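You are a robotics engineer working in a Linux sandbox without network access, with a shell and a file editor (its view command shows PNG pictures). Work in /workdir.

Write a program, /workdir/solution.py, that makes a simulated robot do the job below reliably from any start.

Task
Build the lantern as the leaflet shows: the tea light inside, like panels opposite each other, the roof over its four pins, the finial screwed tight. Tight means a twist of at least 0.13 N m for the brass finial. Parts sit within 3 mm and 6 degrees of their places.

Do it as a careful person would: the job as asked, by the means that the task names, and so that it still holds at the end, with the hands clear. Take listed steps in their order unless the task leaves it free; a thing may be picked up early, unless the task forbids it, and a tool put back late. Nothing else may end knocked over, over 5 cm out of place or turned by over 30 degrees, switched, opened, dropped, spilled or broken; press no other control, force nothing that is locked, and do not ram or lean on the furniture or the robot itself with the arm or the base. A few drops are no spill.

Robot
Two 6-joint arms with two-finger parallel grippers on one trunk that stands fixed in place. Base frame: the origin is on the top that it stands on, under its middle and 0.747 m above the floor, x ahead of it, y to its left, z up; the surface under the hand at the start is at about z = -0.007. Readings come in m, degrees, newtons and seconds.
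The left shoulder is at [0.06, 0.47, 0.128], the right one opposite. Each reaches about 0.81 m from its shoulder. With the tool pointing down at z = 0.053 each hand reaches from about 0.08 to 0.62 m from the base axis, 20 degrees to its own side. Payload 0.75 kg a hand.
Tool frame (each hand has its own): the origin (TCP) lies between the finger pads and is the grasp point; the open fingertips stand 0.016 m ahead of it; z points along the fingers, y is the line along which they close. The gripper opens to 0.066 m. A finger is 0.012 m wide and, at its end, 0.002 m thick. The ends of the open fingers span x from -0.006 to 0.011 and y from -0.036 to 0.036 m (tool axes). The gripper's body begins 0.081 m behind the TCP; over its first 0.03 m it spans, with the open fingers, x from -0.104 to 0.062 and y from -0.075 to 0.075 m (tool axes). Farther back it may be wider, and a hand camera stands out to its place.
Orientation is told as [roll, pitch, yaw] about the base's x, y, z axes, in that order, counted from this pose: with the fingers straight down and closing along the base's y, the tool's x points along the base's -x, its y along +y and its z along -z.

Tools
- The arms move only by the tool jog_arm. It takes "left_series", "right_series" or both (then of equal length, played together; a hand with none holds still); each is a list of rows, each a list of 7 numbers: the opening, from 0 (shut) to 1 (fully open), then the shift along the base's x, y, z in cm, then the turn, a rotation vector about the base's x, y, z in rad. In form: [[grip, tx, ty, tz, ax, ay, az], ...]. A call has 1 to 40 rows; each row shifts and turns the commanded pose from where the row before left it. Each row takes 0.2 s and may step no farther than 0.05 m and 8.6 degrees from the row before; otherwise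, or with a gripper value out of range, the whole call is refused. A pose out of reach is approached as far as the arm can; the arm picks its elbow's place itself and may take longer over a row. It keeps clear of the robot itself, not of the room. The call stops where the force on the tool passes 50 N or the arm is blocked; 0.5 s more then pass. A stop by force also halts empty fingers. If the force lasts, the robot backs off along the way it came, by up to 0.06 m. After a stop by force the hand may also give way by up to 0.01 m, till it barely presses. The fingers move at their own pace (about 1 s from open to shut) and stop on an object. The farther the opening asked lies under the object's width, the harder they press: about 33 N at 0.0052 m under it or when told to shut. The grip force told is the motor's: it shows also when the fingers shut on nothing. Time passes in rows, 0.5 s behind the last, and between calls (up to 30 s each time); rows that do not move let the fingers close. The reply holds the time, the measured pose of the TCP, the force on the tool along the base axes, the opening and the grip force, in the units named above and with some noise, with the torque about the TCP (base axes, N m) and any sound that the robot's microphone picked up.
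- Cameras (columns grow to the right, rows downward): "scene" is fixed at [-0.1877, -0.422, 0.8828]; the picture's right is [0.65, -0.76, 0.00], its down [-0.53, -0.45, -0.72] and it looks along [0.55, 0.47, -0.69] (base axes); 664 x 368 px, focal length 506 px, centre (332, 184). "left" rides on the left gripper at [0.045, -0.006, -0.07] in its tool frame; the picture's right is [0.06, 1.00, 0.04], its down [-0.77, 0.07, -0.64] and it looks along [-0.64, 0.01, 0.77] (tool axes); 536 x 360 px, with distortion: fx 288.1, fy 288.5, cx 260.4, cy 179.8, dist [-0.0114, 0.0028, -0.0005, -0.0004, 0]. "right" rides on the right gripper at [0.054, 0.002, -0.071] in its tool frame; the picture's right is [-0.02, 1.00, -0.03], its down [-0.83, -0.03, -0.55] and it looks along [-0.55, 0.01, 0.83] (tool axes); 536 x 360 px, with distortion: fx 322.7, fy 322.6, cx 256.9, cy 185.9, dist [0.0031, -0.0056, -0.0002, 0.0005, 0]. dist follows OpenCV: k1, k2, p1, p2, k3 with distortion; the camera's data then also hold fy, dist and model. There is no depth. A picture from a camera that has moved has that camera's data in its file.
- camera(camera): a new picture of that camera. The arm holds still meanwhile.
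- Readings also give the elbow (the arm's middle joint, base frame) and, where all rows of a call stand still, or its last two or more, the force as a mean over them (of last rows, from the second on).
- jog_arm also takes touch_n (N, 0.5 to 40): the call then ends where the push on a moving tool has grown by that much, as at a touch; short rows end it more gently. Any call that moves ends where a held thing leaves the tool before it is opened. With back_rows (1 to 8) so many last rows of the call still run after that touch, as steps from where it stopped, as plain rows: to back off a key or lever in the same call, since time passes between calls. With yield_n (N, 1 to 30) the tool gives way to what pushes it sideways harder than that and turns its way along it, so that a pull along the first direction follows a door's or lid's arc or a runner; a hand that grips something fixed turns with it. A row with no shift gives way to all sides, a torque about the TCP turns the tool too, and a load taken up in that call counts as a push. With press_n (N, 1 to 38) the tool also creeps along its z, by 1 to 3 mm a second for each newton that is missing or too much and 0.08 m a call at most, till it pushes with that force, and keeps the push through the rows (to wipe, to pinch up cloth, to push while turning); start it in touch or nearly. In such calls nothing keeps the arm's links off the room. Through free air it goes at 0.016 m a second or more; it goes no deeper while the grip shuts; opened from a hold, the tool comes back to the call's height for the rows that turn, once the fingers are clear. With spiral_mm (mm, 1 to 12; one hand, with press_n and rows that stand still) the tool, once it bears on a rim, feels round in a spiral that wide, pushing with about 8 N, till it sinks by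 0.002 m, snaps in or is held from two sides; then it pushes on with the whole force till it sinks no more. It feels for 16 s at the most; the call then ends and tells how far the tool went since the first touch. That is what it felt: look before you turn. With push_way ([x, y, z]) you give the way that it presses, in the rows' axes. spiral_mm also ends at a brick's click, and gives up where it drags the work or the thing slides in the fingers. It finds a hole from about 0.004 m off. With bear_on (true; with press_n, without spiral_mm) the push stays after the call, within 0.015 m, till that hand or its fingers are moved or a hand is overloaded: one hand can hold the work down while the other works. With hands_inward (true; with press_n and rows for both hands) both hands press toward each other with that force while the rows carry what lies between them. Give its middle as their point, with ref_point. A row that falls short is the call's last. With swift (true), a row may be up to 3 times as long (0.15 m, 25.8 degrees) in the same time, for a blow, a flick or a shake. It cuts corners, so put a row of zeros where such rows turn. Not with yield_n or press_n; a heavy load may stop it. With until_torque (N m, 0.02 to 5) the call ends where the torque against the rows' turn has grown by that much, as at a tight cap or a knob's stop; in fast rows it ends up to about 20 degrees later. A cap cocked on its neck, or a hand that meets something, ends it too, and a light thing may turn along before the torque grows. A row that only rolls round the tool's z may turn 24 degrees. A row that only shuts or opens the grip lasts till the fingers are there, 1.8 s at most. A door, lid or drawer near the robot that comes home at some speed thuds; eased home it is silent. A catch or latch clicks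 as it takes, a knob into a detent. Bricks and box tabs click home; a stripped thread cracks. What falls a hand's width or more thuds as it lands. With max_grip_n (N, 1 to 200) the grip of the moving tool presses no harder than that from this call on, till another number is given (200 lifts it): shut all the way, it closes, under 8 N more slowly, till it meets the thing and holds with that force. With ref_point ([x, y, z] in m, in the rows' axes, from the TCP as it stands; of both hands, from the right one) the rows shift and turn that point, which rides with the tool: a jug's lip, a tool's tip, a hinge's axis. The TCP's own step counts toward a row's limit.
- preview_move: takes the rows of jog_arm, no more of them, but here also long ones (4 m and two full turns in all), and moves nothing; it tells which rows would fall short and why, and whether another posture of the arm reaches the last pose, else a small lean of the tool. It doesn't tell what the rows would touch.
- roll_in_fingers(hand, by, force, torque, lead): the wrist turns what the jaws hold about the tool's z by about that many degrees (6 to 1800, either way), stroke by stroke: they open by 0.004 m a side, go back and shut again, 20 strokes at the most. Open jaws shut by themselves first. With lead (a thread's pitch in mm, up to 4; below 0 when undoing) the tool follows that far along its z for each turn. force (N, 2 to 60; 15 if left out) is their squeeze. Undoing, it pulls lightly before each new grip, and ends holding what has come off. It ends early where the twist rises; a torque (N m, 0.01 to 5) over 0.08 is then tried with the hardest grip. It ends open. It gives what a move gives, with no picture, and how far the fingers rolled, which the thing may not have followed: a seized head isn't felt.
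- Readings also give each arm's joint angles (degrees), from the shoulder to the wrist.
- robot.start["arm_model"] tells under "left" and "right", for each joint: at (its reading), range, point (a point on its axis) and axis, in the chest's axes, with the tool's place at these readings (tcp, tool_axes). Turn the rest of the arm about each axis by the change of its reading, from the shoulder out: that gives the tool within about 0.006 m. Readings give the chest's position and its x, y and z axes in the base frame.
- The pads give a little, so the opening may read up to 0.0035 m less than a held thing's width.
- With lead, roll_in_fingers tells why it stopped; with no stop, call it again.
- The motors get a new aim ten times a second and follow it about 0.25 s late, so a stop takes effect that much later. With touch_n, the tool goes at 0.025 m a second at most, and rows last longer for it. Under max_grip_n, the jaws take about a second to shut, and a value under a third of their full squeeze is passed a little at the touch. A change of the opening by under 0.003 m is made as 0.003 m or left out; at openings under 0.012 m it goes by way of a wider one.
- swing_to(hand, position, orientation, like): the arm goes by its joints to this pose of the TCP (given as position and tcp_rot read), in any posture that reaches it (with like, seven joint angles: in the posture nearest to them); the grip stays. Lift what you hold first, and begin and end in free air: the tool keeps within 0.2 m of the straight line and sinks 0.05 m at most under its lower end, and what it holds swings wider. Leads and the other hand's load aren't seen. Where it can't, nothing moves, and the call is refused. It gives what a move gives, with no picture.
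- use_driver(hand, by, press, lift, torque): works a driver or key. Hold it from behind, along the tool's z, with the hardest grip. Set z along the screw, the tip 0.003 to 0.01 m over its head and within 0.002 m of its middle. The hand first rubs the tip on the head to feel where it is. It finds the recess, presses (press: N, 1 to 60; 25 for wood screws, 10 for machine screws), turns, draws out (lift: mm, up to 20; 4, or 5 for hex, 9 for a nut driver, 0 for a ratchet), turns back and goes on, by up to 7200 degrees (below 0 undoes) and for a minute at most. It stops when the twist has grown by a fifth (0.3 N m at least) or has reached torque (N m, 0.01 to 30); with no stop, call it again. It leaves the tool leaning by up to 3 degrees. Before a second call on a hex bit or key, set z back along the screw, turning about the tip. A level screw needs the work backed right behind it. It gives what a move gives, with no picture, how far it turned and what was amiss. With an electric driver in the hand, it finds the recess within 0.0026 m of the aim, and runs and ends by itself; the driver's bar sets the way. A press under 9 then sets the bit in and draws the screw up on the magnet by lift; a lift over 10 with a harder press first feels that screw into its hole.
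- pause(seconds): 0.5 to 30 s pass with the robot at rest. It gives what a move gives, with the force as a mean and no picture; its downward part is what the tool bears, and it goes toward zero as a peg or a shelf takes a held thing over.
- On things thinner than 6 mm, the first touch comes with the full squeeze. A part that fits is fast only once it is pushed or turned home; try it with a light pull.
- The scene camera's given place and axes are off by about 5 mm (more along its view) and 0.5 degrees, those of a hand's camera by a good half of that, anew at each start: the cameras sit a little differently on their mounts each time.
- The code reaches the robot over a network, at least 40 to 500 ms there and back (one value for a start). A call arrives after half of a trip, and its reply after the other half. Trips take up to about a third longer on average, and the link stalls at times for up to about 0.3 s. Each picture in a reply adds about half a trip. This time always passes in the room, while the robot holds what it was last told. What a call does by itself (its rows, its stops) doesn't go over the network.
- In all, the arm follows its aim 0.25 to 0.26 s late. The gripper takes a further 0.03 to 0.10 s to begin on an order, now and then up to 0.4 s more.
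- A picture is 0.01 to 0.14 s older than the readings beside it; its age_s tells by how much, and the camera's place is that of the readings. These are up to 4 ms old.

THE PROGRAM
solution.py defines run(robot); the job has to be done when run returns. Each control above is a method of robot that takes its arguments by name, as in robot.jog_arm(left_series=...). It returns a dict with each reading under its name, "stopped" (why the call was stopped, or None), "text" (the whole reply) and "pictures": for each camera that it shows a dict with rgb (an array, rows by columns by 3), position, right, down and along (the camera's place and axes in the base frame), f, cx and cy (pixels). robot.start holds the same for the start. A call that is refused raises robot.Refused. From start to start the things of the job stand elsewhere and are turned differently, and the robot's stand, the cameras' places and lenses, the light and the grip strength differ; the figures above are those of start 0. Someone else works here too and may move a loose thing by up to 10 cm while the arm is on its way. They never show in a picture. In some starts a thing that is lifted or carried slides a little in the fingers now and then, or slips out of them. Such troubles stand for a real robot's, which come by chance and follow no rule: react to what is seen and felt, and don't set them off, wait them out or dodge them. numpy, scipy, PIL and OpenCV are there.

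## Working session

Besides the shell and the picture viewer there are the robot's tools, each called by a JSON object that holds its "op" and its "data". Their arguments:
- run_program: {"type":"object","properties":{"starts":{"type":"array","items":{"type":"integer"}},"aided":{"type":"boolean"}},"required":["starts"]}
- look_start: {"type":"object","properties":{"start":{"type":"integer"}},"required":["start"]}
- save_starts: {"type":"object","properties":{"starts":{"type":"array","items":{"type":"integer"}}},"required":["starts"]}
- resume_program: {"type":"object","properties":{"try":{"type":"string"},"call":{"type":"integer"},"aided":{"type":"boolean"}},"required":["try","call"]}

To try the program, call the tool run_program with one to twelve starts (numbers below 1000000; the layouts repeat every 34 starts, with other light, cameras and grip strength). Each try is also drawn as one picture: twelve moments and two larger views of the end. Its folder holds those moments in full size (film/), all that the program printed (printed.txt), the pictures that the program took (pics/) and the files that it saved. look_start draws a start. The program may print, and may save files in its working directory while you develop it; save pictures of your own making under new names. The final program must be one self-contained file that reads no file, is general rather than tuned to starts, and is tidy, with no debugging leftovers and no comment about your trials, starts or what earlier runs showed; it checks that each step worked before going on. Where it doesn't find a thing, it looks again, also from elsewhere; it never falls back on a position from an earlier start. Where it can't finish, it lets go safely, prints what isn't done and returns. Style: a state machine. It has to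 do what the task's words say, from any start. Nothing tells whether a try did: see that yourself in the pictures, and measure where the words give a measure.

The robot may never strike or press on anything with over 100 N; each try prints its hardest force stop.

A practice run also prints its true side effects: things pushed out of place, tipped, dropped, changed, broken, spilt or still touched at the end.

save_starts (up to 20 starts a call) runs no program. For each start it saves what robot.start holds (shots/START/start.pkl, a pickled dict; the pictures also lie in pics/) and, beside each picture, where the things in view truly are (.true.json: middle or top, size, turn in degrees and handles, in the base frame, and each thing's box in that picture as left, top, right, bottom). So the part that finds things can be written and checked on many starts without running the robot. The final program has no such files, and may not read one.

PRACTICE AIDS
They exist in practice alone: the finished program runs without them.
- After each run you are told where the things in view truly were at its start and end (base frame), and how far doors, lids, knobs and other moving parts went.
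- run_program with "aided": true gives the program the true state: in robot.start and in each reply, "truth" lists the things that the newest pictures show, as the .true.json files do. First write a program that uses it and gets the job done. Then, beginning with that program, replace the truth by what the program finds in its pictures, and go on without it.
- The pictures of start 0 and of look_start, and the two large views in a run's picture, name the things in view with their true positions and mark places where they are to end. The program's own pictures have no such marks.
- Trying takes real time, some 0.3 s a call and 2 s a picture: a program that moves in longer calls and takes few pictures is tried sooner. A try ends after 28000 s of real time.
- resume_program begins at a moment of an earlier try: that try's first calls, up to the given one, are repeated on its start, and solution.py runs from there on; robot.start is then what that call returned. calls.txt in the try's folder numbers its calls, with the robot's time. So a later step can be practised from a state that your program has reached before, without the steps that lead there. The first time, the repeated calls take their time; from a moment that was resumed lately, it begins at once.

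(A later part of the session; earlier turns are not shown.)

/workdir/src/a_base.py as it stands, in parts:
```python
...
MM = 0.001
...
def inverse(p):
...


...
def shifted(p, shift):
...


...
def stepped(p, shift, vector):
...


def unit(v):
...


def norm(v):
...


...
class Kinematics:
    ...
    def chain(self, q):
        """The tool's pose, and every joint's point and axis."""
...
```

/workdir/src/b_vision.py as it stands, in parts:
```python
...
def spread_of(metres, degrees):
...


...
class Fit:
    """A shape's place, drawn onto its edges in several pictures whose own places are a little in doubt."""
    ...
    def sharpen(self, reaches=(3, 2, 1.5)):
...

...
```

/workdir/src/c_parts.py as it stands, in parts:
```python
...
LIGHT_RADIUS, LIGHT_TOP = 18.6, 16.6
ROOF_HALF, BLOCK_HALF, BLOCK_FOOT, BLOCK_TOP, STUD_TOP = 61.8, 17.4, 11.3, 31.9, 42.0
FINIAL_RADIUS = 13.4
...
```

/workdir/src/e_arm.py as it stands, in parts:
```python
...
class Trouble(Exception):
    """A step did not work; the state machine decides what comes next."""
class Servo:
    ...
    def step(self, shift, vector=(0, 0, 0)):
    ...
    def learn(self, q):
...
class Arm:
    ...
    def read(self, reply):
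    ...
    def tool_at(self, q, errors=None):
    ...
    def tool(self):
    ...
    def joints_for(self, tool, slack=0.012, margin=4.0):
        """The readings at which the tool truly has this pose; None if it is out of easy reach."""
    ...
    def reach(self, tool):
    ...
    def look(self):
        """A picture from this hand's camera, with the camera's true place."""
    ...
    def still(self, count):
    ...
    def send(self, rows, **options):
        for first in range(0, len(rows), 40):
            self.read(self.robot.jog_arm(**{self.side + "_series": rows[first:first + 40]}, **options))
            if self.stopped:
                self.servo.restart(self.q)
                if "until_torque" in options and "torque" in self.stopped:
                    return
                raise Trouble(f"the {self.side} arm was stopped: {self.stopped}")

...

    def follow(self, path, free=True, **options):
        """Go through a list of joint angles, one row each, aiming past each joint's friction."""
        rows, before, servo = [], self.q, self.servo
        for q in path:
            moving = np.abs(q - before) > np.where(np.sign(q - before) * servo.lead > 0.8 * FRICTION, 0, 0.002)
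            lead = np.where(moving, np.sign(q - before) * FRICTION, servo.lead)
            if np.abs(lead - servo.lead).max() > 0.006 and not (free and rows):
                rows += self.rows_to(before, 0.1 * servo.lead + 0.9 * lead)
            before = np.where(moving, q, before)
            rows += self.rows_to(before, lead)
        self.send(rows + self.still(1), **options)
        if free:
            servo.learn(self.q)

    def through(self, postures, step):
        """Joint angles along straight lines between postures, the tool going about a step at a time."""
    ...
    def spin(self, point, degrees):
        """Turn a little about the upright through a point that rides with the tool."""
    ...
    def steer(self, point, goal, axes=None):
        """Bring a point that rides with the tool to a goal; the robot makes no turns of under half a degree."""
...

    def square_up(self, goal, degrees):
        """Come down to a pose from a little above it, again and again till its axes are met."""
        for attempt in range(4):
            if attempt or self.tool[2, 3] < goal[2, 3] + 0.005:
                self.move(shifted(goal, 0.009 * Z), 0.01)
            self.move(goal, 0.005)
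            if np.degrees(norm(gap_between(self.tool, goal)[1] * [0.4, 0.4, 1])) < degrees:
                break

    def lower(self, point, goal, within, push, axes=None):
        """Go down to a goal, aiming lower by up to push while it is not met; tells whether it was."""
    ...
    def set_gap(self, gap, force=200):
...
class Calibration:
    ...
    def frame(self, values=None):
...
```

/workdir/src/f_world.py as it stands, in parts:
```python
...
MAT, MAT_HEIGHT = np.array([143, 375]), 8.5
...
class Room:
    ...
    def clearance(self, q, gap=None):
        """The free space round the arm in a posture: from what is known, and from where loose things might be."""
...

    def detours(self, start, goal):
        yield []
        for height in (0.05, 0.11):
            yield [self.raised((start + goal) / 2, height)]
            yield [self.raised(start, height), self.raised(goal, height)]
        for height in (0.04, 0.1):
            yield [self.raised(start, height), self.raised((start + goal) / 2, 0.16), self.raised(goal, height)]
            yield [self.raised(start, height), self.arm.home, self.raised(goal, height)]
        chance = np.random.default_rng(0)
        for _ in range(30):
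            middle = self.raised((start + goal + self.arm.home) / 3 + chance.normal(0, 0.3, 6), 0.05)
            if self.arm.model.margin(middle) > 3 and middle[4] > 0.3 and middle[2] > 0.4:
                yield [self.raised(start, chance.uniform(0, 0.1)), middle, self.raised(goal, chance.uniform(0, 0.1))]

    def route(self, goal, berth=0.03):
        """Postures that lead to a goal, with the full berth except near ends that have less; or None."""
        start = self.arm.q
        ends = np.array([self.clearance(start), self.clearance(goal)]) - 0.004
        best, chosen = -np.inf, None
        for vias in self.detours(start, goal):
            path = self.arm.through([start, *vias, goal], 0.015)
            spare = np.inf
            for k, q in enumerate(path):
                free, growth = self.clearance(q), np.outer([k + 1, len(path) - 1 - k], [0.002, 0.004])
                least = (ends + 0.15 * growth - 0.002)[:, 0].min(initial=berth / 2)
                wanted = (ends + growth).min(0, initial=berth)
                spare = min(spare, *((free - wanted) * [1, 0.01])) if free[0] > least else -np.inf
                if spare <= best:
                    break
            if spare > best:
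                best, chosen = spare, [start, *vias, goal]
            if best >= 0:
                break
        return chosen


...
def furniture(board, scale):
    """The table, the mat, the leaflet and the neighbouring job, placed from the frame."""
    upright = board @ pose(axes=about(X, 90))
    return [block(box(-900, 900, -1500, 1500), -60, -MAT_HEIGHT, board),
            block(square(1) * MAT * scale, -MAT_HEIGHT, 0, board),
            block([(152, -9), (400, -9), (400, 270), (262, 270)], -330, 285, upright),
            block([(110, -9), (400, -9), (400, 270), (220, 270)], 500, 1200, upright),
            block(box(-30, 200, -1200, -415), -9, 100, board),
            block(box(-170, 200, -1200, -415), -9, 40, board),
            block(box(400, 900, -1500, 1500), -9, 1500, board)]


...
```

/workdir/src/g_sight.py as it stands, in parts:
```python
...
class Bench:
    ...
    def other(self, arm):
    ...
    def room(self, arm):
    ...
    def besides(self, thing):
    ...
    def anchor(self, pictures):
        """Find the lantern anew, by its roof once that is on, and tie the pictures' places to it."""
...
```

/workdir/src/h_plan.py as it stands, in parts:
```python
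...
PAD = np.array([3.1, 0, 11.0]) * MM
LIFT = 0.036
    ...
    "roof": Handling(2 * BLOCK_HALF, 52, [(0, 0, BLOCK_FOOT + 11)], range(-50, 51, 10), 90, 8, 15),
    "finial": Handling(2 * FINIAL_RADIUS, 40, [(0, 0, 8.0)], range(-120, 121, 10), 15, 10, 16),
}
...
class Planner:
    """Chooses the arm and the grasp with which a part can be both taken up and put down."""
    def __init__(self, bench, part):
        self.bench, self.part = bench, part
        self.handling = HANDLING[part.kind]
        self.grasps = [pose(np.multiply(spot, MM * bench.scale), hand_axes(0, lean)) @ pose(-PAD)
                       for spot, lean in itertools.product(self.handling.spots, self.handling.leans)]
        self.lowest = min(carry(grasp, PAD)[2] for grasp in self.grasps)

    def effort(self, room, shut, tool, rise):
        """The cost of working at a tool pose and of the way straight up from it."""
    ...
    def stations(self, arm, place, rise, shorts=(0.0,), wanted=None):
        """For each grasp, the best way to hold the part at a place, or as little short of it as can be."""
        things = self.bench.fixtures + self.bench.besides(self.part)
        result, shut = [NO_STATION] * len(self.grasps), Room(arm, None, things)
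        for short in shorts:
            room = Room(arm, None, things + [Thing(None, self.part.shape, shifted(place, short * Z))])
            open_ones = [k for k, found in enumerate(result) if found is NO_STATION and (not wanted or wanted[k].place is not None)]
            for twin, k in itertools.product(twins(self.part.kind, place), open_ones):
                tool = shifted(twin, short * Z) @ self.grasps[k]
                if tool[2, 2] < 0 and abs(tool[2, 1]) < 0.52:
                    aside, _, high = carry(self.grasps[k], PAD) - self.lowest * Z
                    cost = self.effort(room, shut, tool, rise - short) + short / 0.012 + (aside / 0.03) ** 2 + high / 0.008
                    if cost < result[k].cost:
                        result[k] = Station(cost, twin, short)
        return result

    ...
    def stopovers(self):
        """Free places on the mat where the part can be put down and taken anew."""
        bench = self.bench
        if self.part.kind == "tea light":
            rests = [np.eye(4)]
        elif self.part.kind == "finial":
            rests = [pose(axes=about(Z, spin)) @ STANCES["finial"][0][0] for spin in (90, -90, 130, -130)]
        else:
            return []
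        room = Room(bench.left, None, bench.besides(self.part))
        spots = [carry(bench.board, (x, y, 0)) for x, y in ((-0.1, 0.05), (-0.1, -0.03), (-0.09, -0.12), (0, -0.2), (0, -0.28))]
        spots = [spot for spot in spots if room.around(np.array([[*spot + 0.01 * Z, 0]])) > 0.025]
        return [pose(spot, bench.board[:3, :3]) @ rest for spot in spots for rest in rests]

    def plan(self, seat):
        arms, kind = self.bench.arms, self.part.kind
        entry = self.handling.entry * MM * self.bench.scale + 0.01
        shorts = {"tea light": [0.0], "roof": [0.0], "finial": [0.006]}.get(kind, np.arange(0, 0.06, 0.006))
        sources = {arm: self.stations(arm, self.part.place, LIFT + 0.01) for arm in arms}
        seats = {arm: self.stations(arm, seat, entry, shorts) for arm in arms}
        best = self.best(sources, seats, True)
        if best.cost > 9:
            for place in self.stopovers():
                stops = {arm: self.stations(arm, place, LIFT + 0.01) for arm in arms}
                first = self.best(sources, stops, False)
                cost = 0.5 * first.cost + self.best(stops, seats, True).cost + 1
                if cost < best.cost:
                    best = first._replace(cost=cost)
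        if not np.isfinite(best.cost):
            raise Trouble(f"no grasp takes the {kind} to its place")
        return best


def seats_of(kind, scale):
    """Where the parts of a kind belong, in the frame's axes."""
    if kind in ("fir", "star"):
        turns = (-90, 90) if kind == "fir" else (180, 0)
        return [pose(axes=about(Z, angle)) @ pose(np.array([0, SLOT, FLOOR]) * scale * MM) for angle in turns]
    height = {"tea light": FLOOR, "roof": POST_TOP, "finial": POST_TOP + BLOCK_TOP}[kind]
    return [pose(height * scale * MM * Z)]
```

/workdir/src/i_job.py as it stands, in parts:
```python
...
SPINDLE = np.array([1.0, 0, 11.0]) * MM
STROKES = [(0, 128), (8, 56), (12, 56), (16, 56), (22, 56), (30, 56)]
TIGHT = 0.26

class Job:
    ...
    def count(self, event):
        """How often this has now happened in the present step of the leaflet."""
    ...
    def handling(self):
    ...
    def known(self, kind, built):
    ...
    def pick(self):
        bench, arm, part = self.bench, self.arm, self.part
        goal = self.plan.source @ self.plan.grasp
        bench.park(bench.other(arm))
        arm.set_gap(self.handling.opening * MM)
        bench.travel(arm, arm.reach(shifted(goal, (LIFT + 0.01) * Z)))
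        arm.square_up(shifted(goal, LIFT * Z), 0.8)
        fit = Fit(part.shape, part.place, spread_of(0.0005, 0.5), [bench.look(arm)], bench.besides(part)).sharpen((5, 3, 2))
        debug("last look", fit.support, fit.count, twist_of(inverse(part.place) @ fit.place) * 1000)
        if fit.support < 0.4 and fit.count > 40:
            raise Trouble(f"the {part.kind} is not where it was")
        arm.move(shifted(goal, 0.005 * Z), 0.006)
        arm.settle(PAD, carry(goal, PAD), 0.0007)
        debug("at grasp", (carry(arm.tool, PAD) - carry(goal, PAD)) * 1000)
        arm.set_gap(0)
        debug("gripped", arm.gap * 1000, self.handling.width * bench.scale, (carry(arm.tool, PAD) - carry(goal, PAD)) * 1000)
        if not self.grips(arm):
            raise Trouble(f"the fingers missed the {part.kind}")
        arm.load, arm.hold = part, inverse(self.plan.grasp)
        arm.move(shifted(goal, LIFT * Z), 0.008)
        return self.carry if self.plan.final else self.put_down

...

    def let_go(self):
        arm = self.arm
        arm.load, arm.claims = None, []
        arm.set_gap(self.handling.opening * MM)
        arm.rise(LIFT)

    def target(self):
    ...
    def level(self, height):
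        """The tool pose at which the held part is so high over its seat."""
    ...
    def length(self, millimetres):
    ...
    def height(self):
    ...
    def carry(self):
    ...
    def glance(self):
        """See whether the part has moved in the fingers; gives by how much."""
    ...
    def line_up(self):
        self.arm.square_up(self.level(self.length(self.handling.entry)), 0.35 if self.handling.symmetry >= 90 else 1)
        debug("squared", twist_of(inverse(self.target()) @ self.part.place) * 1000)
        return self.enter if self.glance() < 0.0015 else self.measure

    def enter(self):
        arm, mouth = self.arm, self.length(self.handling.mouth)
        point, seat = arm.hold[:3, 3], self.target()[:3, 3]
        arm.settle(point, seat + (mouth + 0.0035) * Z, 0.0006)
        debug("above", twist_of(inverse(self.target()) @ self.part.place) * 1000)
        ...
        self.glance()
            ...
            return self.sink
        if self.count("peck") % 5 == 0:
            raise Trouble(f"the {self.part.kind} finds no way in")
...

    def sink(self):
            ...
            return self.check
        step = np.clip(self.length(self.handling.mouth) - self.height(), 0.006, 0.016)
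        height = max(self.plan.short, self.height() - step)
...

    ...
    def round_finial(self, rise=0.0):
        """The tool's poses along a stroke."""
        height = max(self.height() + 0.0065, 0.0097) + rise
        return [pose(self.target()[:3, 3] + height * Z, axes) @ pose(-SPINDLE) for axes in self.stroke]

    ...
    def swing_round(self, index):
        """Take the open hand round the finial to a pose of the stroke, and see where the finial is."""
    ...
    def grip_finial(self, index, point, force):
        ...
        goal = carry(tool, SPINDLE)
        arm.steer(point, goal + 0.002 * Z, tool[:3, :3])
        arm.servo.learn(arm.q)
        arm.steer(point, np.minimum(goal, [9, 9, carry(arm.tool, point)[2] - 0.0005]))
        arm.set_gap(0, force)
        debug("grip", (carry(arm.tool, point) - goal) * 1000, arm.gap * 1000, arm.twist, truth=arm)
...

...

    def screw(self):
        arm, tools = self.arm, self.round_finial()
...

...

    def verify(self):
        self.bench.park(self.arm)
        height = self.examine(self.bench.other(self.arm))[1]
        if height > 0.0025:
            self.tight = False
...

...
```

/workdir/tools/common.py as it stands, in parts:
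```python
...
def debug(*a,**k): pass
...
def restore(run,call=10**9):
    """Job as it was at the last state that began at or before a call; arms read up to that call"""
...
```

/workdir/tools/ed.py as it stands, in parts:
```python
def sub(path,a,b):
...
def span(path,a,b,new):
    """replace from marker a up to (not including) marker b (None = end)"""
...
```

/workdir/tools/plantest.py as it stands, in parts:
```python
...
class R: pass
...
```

```bash
cd /workdir; sed -n '/state inspect finial/,$p' runs/030_start4/debug.txt | cut -c1-110 | head -52; python3 tools/free.py 030_start4 420 470
```

```text
state inspect finial call 384 t 743
inspect 0.89 368 [-0.9 0.5 -0.0 14.2 11.8 185.6]
state pick finial call 392 t 765
last look 0.79 115 [-0.0 -0.0 0.1 0.4 -1.9 0.1]
at grasp [0.4 -1.4 -0.7]
gripped 23.90 25.59 [1.4 -1.6 -0.6]
state carry finial call 403 t 782
state measure finial call 404 t 789
anchor 0.89 [395, 406, 348] [0.2 0.1 0.1 0.2 -0.3 -4.2]
hold 0.86 224 [-3.7 -0.0 -1.1 4.6 20.9 1.8]
state line_up finial call 411 t 803
squared [0.8 -1.1 12.8 -3.1 -4.8 0.7]
anchor 0.86 [316] [0.1 -0.2 0.0 0.2 -0.2 1.8]
hold 0.78 65 [-0.1 0.0 0.0 0.0 -6.8 0.0]
state enter finial call 413 t 804
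above [-0.0 -0.1 11.9 -18.8 -16.0 -1.0]
anchor 0.88 [288] [0.8 -0.2 0.0 0.1 -0.1 4.7]
hold 0.95 66 [-0.3 -0.1 0.5 0.0 10.3 -0.0]
pecked 1.23 [0.1 -0.3 7.8 2.2 1.1 -3.1] [1.3 -1.3 6.2]
state line_up finial call 420 t 811
squared [-0.3 -1.6 16.8 2.1 -1.5 3.5]
anchor 0.35 [340] [2.0 -1.5 0.0 0.2 0.0 6.2]
hold 0.90 68 [-0.7 -0.1 0.9 -0.1 1.0 0.0]
state enter finial call 423 t 814
above [0.0 -0.5 13.3 -5.9 -3.5 1.3]
anchor 0.88 [288] [0.3 -0.7 0.0 0.1 -0.1 3.4]
hold 0.98 64 [-0.4 -0.1 0.3 -0.0 -4.7 0.0]
pecked 1.27 [0.3 -0.3 8.0 2.4 9.4 -0.9] [1.9 -1.5 6.9]
state line_up finial call 428 t 818
squared [1.0 -0.0 16.3 3.3 -1.1 -3.2]
anchor 0.28 [348] [1.1 -0.6 0.0 -0.1 0.1 -3.0]
hold 0.93 68 [-0.2 0.0 0.3 -0.0 -10.6 0.0]
state enter finial call 431 t 821
above [-0.2 -0.1 13.4 3.6 -0.5 -6.9]
anchor 0.87 [287] [0.2 -0.1 0.0 0.1 -0.1 1.0]
hold 1.00 67 [-0.2 -0.1 0.5 -0.0 -4.4 0.0]
pecked 1.19 [0.0 -0.5 7.9 3.1 5.7 -8.9] [1.1 -0.6 5.6]
state line_up finial call 436 t 825
squared [0.3 -0.1 18.6 2.6 3.2 5.9]
anchor 0.23 [354] [1.9 0.0 0.0 -0.0 -0.0 4.8]
hold 0.96 69 [-0.1 0.1 -0.1 0.0 -2.5 -0.0]
state enter finial call 439 t 828
above [0.3 0.0 14.0 0.9 2.6 4.9]
anchor 0.86 [287] [0.5 0.0 0.0 0.1 -0.1 -0.1]
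hold 1.00 66 [-0.0 -0.1 0.7 -0.1 -8.1 0.1]
pecked 1.19 [-0.1 -0.4 7.6 2.7 10.8 -1.8] [1.6 -1.3 6.7]
state line_up finial call 444 t 833
squared [-0.7 -1.6 16.2 2.1 -0.9 7.1]
anchor 0.26 [334] [0.9 -1.2 0.0 0.1 0.1 5.6]
hold 0.90 69 [-0.3 -0.0 0.8 -0.1 -11.6 0.1]
state enter finial call 447 t 836
above [0.1 0.2 12.9 -7.5 -4.9 4.0]
420 belief [ 0.2 -0.4  7.8  2.3  1.  -3.1] seen 0.97 [-0.5 -1.4  8.9  2.7  4.7  1.9] sd [0.3 0.6 0.4] cam [0.1 0.  0. ]
423 belief [-0.3 -1.6 16.8  2.1 -1.5  3.5] seen 0.99 [ -1.2  -3.5  17.9 -22.2   3.    2.8] sd [0.6 0.8 0.6] cam [-0.  0. -0.]
428 belief [ 0.3 -0.5  8.   2.5  9.3 -0.9] seen 1.00 [-0.4 -1.2  8.6 -2.9  5.2  3.3] sd [0.3 0.6 0.4] cam [ 0. -0.  0.]
431 belief [ 1.  -0.  16.3  3.3 -1.1 -3.2] seen 0.93 [ 1.1  0.6 16.3  1.7 -8.5 -1.1] sd [0.6 0.8 0.6] cam [ 0.  0. -0.]
436 belief [ 0.  -0.5  7.9  3.2  5.6 -8.9] seen 1.00 [-0.3 -1.1  8.6  1.8 -0.2 -3.5] sd [0.3 0.6 0.4] cam [0. 0. 0.]
439 belief [ 0.3 -0.1 18.6  2.6  3.2  5.9] seen 0.99 [ 0.5  1.2 18.2 18.  -3.2  9.8] sd [0.6 0.8 0.6] cam [-0.  0. -0.]
444 belief [ 0.  -0.4  7.6  2.8 10.6 -1.8] seen 0.98 [-0.5 -1.5  8.9  0.7  0.8  2.2] sd [0.3 0.5 0.4] cam [0.1 0.  0.1]
447 belief [-0.7 -1.6 16.2  2.1 -0.9  7.1] seen 1.00 [-1.2 -2.5 17.  -0.5 -9.9  8. ] sd [0.6 0.7 0.6] cam [-0.  0. -0.]
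452 belief [ 0.2 -0.2  7.8  2.4  5.7  2.5] seen 1.00 [ -0.5  -1.2   8.5 -11.2   4.5   7.3] sd [0.3 0.6 0.4] cam [-0.   0.1 -0.1]
459 belief [ 0.4  0.3 23.9  3.9 -0.9 -1.4] seen 0.93 [ 1.5  0.2 22.5  6.1  9.  -1.6] sd [0.7 0.7 0.9] cam [-0. -0. -0.]
461 belief [ 0.3  0.2 24.   4.2 -0.7 -0.6] seen 0.98 [  0.5   0.   24.1  40.7 -34.3   6.6] sd [0.7 1.  0.6] cam [ 0.  0. -0.]
463 belief [  0.5   0.   24.7   5.7 -17.6   1.2] seen 0.89 [  0.1   0.4  24.6   3.1 -14.2   5.6] sd [0.7 0.6 0.7] cam [-0.  0.  0.]
465 belief [-0.6 -0.2 17.7  1.5 -2.   3.4] seen 0.96 [-1.4 -0.  17.4  2.7 -8.5  7.3] sd [0.7 0.6 0.7] cam [-0.  0. -0.]
```

```bash
cd /workdir; cat > /tmp/t.py <<'EOF'
exec(open('/workdir/tools/common.py').read())
import re
def at(run,pat):
    T=open(f'/workdir/runs/{run}/debug.txt').read().split('\n'); i=[k for k,l in enumerate(T) if pat in l][0]
    return int(re.search(r'call (\d+)',T[i+1])[1])
J,B,P=restore('030_start0',at('030_start0','TROUBLE'))
a=J.arm; goal=a.reach(J.level(J.length(J.handling.entry)+0.009))
print(np.degrees(a.q),np.degrees(goal)); R=B.room(a); print(R.clearance(a.q)*1000,R.clearance(goal)*1000, a.tool[:3,3]*1000,a.tool[:3,2],a.tool_at(goal)[:3,3]*1000,a.tool_at(goal)[:3,2])
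for k,v in enumerate(R.detours(a.q,goal)):
    path=a.through([a.q,*v,goal],0.015)
    if k<9: c=[int(R.clearance(q)[0]*1000) for q in path]; print(k,c[:12],min(c[12:]),c[-5:])
J,B,P=restore('030_start2',at('030_start2','TROUBLE'))
p=J.part; print(carry(inverse(B.board),p.place[:3,3])*1000,p.place[:3,2],B.scale)
PL=Planner(B,p); seat=B.frame.place@J.seat
for a in B.arms:
    print(a.side,'src',[(l,round(s.cost,1)) for l,s in zip(PL.handling.leans,PL.stations(a,p.place,LIFT+.01)) if s.place is not None])
    print(a.side,'seat',[(l,round(float(s.cost),1)) for l,s in zip(PL.handling.leans,PL.stations(a,seat,.026,[.006])) if s.place is not None])
EOF
python3 /tmp/t.py; cat tools/plantest.py
```

```text
[ 62.64  35.08  81.47 -36.13  86.28 -55.25] [ 69.22  27.66  71.83 -44.91  49.5   60.87]
[  11.62 1000.  ] [  14.99 1000.  ] [ 358.24 -139.41   52.91] [ 0.37 -0.52 -0.77] [368.43  54.28 188.64] [ 0.68  0.34 -0.64]
0 [7, 3, 0, -4, -8, -12, -15, -18, -17, -19, -15, -10] -12 [0, 1, 5, 10, 14]
1 [7, 2, -1, -5, -9, -13, -12, -14, -8, -5, -1, 4] 5 [5, 7, 10, 12, 14]
2 [5, 5, 5, 6, 3, 1, 0, 4, 5, 7, 11, 12] 14 [65, 52, 40, 27, 14]
3 [6, 0, -3, -8, -8, -10, -5, -1, 6, 12, 17, 19] 14 [15, 15, 15, 15, 14]
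4 [5, 4, 4, 4, 9, 23, 31, 45, 47, 45, 43, 40] 14 [71, 57, 43, 29, 14]
5 [5, 6, 6, 3, 0, 4, 8, 15, 22, 24, 27, 29] 14 [55, 55, 41, 28, 14]
6 [5, 6, 6, 2, 7, 12, 18, 24, 32, 40, 47, 54] 14 [58, 55, 41, 28, 14]
7 [5, 4, 4, 4, 12, 25, 35, 40, 44, 42, 40, 42] 14 [73, 58, 44, 29, 14]
8 [5, 4, 4, 4, 12, 25, 35, 42, 50, 57, 64, 71] 14 [73, 58, 44, 29, 14]
[-168.47 -104.36    3.39] [ 0.02 -1.    0.01] 1.0000064279691014
left src []
left seat [(-90, 6.8), (-80, 4.9), (-70, 3.7), (-60, 3.1), (-50, 2.5), (-40, 2.1), (-30, 1.8), (-20, 1.6), (-10, 1.5), (0, 1.5), (10, 1.3), (20, 1.5), (30, 1.7), (40, 2.1), (50, 2.6), (60, 3.1), (70, 3.8), (80, 4.5), (90, 6.1)]
right src []
right seat [(-90, 6.6), (-80, 5.0), (-70, 3.8), (-60, 3.2), (-50, 2.7), (-40, 2.4), (-30, 2.4), (-20, 4.0), (20, 3.9), (30, 2.1), (40, 2.2), (50, 2.6), (60, 3.2), (70, 3.8), (80, 4.6), (90, 6.0)]
exec(open('/workdir/tools/common.py').read())
def debug(*a,**k): pass
class R: pass
for s in map(int,sys.argv[1:]):
    T={}
    for f in sum([glob.glob(f'shots/{s+k}/pics/*.true.json') for k in (0,34,68)],[]):
        d=json.load(open(f))
        for t in (d if isinstance(d,list) else d.get('things',d)): T[t['name'],tuple(np.round(t['centre'][:2],2)) if 'panel' in t['name'] else 0]=t
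    if ('lantern frame',0) not in T: continue
    F=T['lantern frame',0]; r=R(); r.start=pickle.load(open(f'shots/{s}/start.pkl','rb')); B=Bench(r); t0=time.time()
    B.board=pose((*F['centre'][:2],F['foot_top_z'][0]),about(Z,wrap(F['yaw'],90))); B.scale=F['size'][0]/.116
    B.frame=Thing('frame',FRAME.moved(np.eye(4),B.scale),B.board); B.parts=[B.frame]; B.fixtures=trunk()+furniture(B.board,B.scale)
    for t in T.values():
        for k in SHAPES:
            if k in t['name']:
                p=pose((*t['centre'][:2],t['foot_top_z'][0]),about(Z,t['yaw']))
                if k=='finial': p=p@pose(axes=about(Z,s*77))@STANCES[k][0][0]
                B.parts.append(Thing(k,SHAPES[k].moved(np.eye(4),B.scale),p))
    line=str(s)
    for k in SHAPES:
        for part,seat in zip([p for p in B.parts if p.kind==k],seats_of(k,B.scale)):
            try:
                p=Planner(B,part).plan(B.board@seat); tool=p.target@p.grasp
                line+=' |%s %s%.0f l%.0f%s%s'%(k[:3],p.arm.side[0].upper(),p.cost,np.degrees(np.arccos(min(1,-tool[2,2]))),' s%.0f'%(p.short*1000) if p.short and k!='finial' else '','' if p.final else ' RELAY')
            except Trouble as e: line+=f' |{k[:3]} NONE'
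            part.place=B.board@seat
    print(line,'%.0fs'%(time.time()-t0),flush=True)
```

```bash
cd /workdir && python3 - <<'EOF'
import sys; sys.path.insert(0,'tools')
from ed import *
W='src/f_world.py'
sub(W,'''    def detours(self, start, goal):
        yield []
''','''    def way_out(self, q, berth):
        """Postures that lead from a cramped one to where there is more room."""
        steps = [np.r_[0.012 * way, 0.06 * tilt] for way in (X, -X, Y, -Y, Z, unit(Z - X)) for tilt in (0 * X, X, -X, Y, -Y)]
        way = [q]
        while len(way) < 9 and self.clearance(way[-1])[0] < berth:
            tool = self.arm.tool_at(way[-1])
            near = [self.arm.joints_for(stepped(tool, step[:3], step[3:]), 0.008) for step in steps]
            way.append(max([way[-1], *(q for q in near if q is not None)], key=lambda q: self.clearance(q)[0]))
        return way[1:]

    def detours(self, start, goal):
        yield []
''')
span(W,'        chance = np.random.default_rng(0)\n','        for _ in range(30)','''
    def ways(self, start, goal, berth):
        yield from self.detours(start, goal)
        out, back = self.way_out(start, berth), self.way_out(goal, berth)
        start, goal = [start, *out][-1], [goal, *back][-1]
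        for vias in itertools.chain(self.detours(start, goal) if out or back else (), self.rambles(start, goal)):
            yield [*out, *vias, *back[::-1]]

    def rambles(self, start, goal):
        chance = np.random.default_rng(0)
''')
sub(W,'for vias in self.detours(start, goal):\n            path','for vias in self.ways(start, goal, berth):\n            path')
sub(W,'-MAT_HEIGHT, 0, board)','-MAT_HEIGHT, -2.5, board)')
H='src/h_plan.py'
sub(H,'[(0, 0, 8.0)], range(-120, 121, 10), 15, 10, 16)','[(x, 0, 8.0) for x in (0, -3, 3)], range(-120, 121, 10), 15,\n                       STUD_TOP - COLLAR_TOP, 15)')
sub(H,'POST_TOP + BLOCK_TOP}','POST_TOP + COLLAR_TOP}')
sub(H,'"finial": [0.006]','"finial": [0.005]')
sub(H,'''        self.lowest = min(carry(grasp, PAD)[2] for grasp in self.grasps)
''','''        asides, _, heights = np.transpose([carry(grasp, PAD) for grasp in self.grasps])
        self.flaws = (asides / max(asides.max(), MM)) ** 2 + (heights - heights.min()) / 0.008
''')
span(H,'                    aside, _, high','                    if cost < result','''                    cost = self.effort(room, shut, tool, rise - short) + short / 0.012 + self.flaws[k]
''')
sub('src/c_parts.py','BLOCK_TOP, STUD_TOP = 61.8, 17.4, 11.3, 31.9, 42.0','BLOCK_TOP, COLLAR_TOP, STUD_TOP = 61.8, 17.4, 11.3, 31.9, 33.3, 42.0')
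A='src/e_arm.py'
sub(A,'''                if "until_torque" in options and "torque" in self.stopped:
                    return
''','')
sub(A,'def follow(self, path, free=True, **options):','def follow(self, path, free=True):')
sub(A,'self.send(rows + self.still(1), **options)','self.send(rows + self.still(1))')
sub(A,'''    def square_up(self''','''    def descend(self, point, goal, axes, within):
        """Steer to a goal in ever shorter steps from above, so that the joints' play is taken up downward."""
        for _ in range(9):
            miss = carry(self.tool, point) - goal
            if max(norm(miss[:2]), abs(miss[2])) < within:
                break
            over = 0.008 if miss[2] < 0.0 else 0.4 * miss[2] if miss[2] > 0.0035 else 0.0
            self.steer(point, goal + over * Z, axes if over else None)
            self.servo.learn(self.q)

    def square_up(self''')
F='src/i_job.py'
sub(F,'TIGHT = 0.26','STRADDLE = 0.056\nSTIFF, TIGHT = 0.11, 0.26')
sub(F,'''        self.glance()
        depth =''','''        if self.part.kind == "finial":
            return self.pull
        self.glance()
        depth =''')
span(F,'''        if self.count("peck")''','        step = np.clip','''        return self.back_off

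    def back_off(self):
        if self.count("peck") % 5 == 0:
            raise Trouble(f"the {self.part.kind} finds no way in")
        return self.line_up

    def pull(self):
        """Try the finial with a light pull: if its thread has caught, the roof comes along."""
        bench, arm, part = self.bench, self.arm, self.part
        roof, point, rest = self.known("roof", True)[0], arm.hold[:3, 3], part.place
        bench.anchor([bench.look(bench.other(arm))])
        for _ in range(4):
            if part.place[2, 3] < rest[2, 3] + 0.0025:
                arm.steer(point, rest[:3, 3] + 0.0035 * Z)
                arm.servo.learn(arm.q)
        pictures, others = [bench.look(bench.other(arm))], bench.besides(roof)
        stayed, came = (Fit(roof.shape, place, spread_of((0.001, 0.001, 0.0001), 0.3), pictures, others).sharpen()
                        for place in (roof.place, part.place @ inverse(rest) @ roof.place))
        debug("pulled", stayed.support, came.support, (rest - self.target())[:3, 3] * 1000, (part.place - rest)[:3, 3] * 1000, truth=arm)
        if stayed.support > max(came.support, 0.5):
            return self.back_off
        arm.lower(point, rest[:3, 3], 0.0007, 0.003)
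        self.let_go()
        return self.check

    def sink(self):
        arm, part = self.arm, self.part
''')
sub(F,'max(self.height() + 0.0065, 0.0097)','max(self.height() + 0.0075, 0.0095)')
sub(F,'''        arm.set_gap(self.handling.opening * MM)
        return self.wind_back

''','''        arm.set_gap(STRADDLE)
        return self.wind_back

''')
span(F,'        arm.steer(point, goal + 0.002 * Z','        arm.set_gap(0, force)','''        arm.descend(point, goal, tool[:3, :3], 0.0013)
''')
span(F,'    def screw(self)','    def verify','''    def twists(self, torque):
        """Whether the finial resists with this torque, by several readings."""
        readings = [self.arm.twist]
        while np.mean(readings) > torque and len(readings) < 4:
            self.arm.rest()
            readings.append(self.arm.twist)
        return np.mean(readings) > torque

    def screw(self):
        arm, tools = self.arm, self.round_finial()
        self.grip_finial(0, SPINDLE, 15)
        level = carry(arm.tool, SPINDLE)[2] - carry(tools[0], SPINDLE)[2] - 0.0005
        path = [arm.reach(shifted(tool, (level - 0.00003 * k) * Z)) for k, tool in enumerate(tools)]
        piece = 2 if self.height() < 0.0035 else 8
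        for first in range(1, len(path), piece):
            arm.follow(path[first:first + piece], False)
            stiff = self.twists(STIFF)
            if stiff or norm((carry(arm.tool, SPINDLE) - self.target()[:3, 3])[:2]) > 0.003:
                break
        debug("turned", first + piece - 1, (carry(arm.tool, SPINDLE) - carry(tools[0], SPINDLE)) * 1000, arm.twist, stiff, truth=arm)
        arm.set_gap(STRADDLE)
        if self.count("stroke") % (700 // len(tools)) == 0:
            raise Trouble("the finial turns without end")
        return self.tighten if stiff and self.height() < 0.0035 else self.wind_back

    def tighten(self):
        arm, first = self.arm, len(self.stroke) // 2 - 3
        self.swing_round(first)
        self.grip_finial(first, PAD, 200)
        for _ in range(18):
            arm.spin(PAD, -3)
            self.tight = self.twists(TIGHT)
            debug("twist", arm.twist, truth=arm)
            if self.tight:
                arm.spin(PAD, 1)
                self.let_go(STRADDLE)
                return self.verify
        stiff = self.twists(STIFF)
        arm.set_gap(STRADDLE)
        if self.count("tighten") % 6 == 0:
            raise Trouble("the finial does not come tight")
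        return self.tighten if stiff else self.wind_back

''')
sub(F,'if height > 0.0025:','if height > 0.002:')
sub(F,'''    def let_go(self):
        arm = self.arm
        arm.load, arm.claims = None, []
        arm.set_gap(self.handling.opening * MM)''','''    def let_go(self, gap=0.0):
        arm = self.arm
        arm.load, arm.claims = None, []
        arm.set_gap(max(gap, arm.gap, self.handling.opening * MM))''')
EOF
cat > /tmp/t2.py <<'EOF'
exec(open('/tmp/t.py').read().split('for k,v in')[0])
t=time.time(); r=R.route(goal); print(time.time()-t,r and [int(R.clearance(q)[0]*1000) for q in a.through(r,.015)])
J,B,P=restore('030_start2',at('030_start2','TROUBLE')); t=time.time(); p=Planner(B,J.part).plan(B.frame.place@J.seat); print(p.cost,p.arm.side,p.final,carry(p.grasp,PAD)*1000,(p.source@p.grasp)[:3,2],time.time()-t)
EOF
python3 /tmp/t2.py; python3 tools/plantest.py 7 12 13 22; python3 tools/build.py src/*.py exp/logger.py
```

```text
[ 62.64  35.08  81.47 -36.13  86.28 -55.25] [ 69.22  27.69  71.96 -45.01  49.37  61.03]
[  11.62 1000.  ] [  13.99 1000.  ] [ 358.24 -139.41   52.91] [ 0.37 -0.52 -0.77] [368.43  54.28 187.63] [ 0.68  0.34 -0.64]
0.24894452095031738 [13, 18, 21, 25, 27, 34, 33, 32, 31, 31, 31, 32, 33, 46, 48, 48, 50, 54, 48, 46, 46, 50, 55, 57, 62, 63, 67, 72, 73, 71, 70, 68, 67, 68, 68, 71, 71, 72, 70, 68, 67, 67, 66, 66, 67, 71, 75, 79, 83, 88, 92, 97, 102, 106, 111, 116, 121, 126, 132, 137, 142, 147, 135, 122, 108, 95, 81, 67, 52, 38, 26, 13]
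6.314124883273672 right True [0. 0. 8.] [-0.01  0.34 -0.94] 6.240822076797485
7 |tea R2 l4 |fir L4 l30 |fir L2 l20 |sta L9 l50 s36 |sta L2 l20 |roo R3 l10 |fin R8 l70 39s
12 |tea R4 l8 RELAY |fir L2 l20 |fir L1 l10 |sta L3 l20 |sta L1 l0 |roo R6 l40 |fin NONE 70s
13 |tea R4 l8 RELAY |fir L2 l20 |fir L1 l0 |sta L3 l20 |sta L1 l0 |roo R5 l30 |fin L6 l70 40s
22 |tea R2 l4 |fir L6 l40 s6 |fir L3 l30 |sta L10 l60 s42 |sta L4 l30 |roo R3 l10 |fin NONE 67s
```

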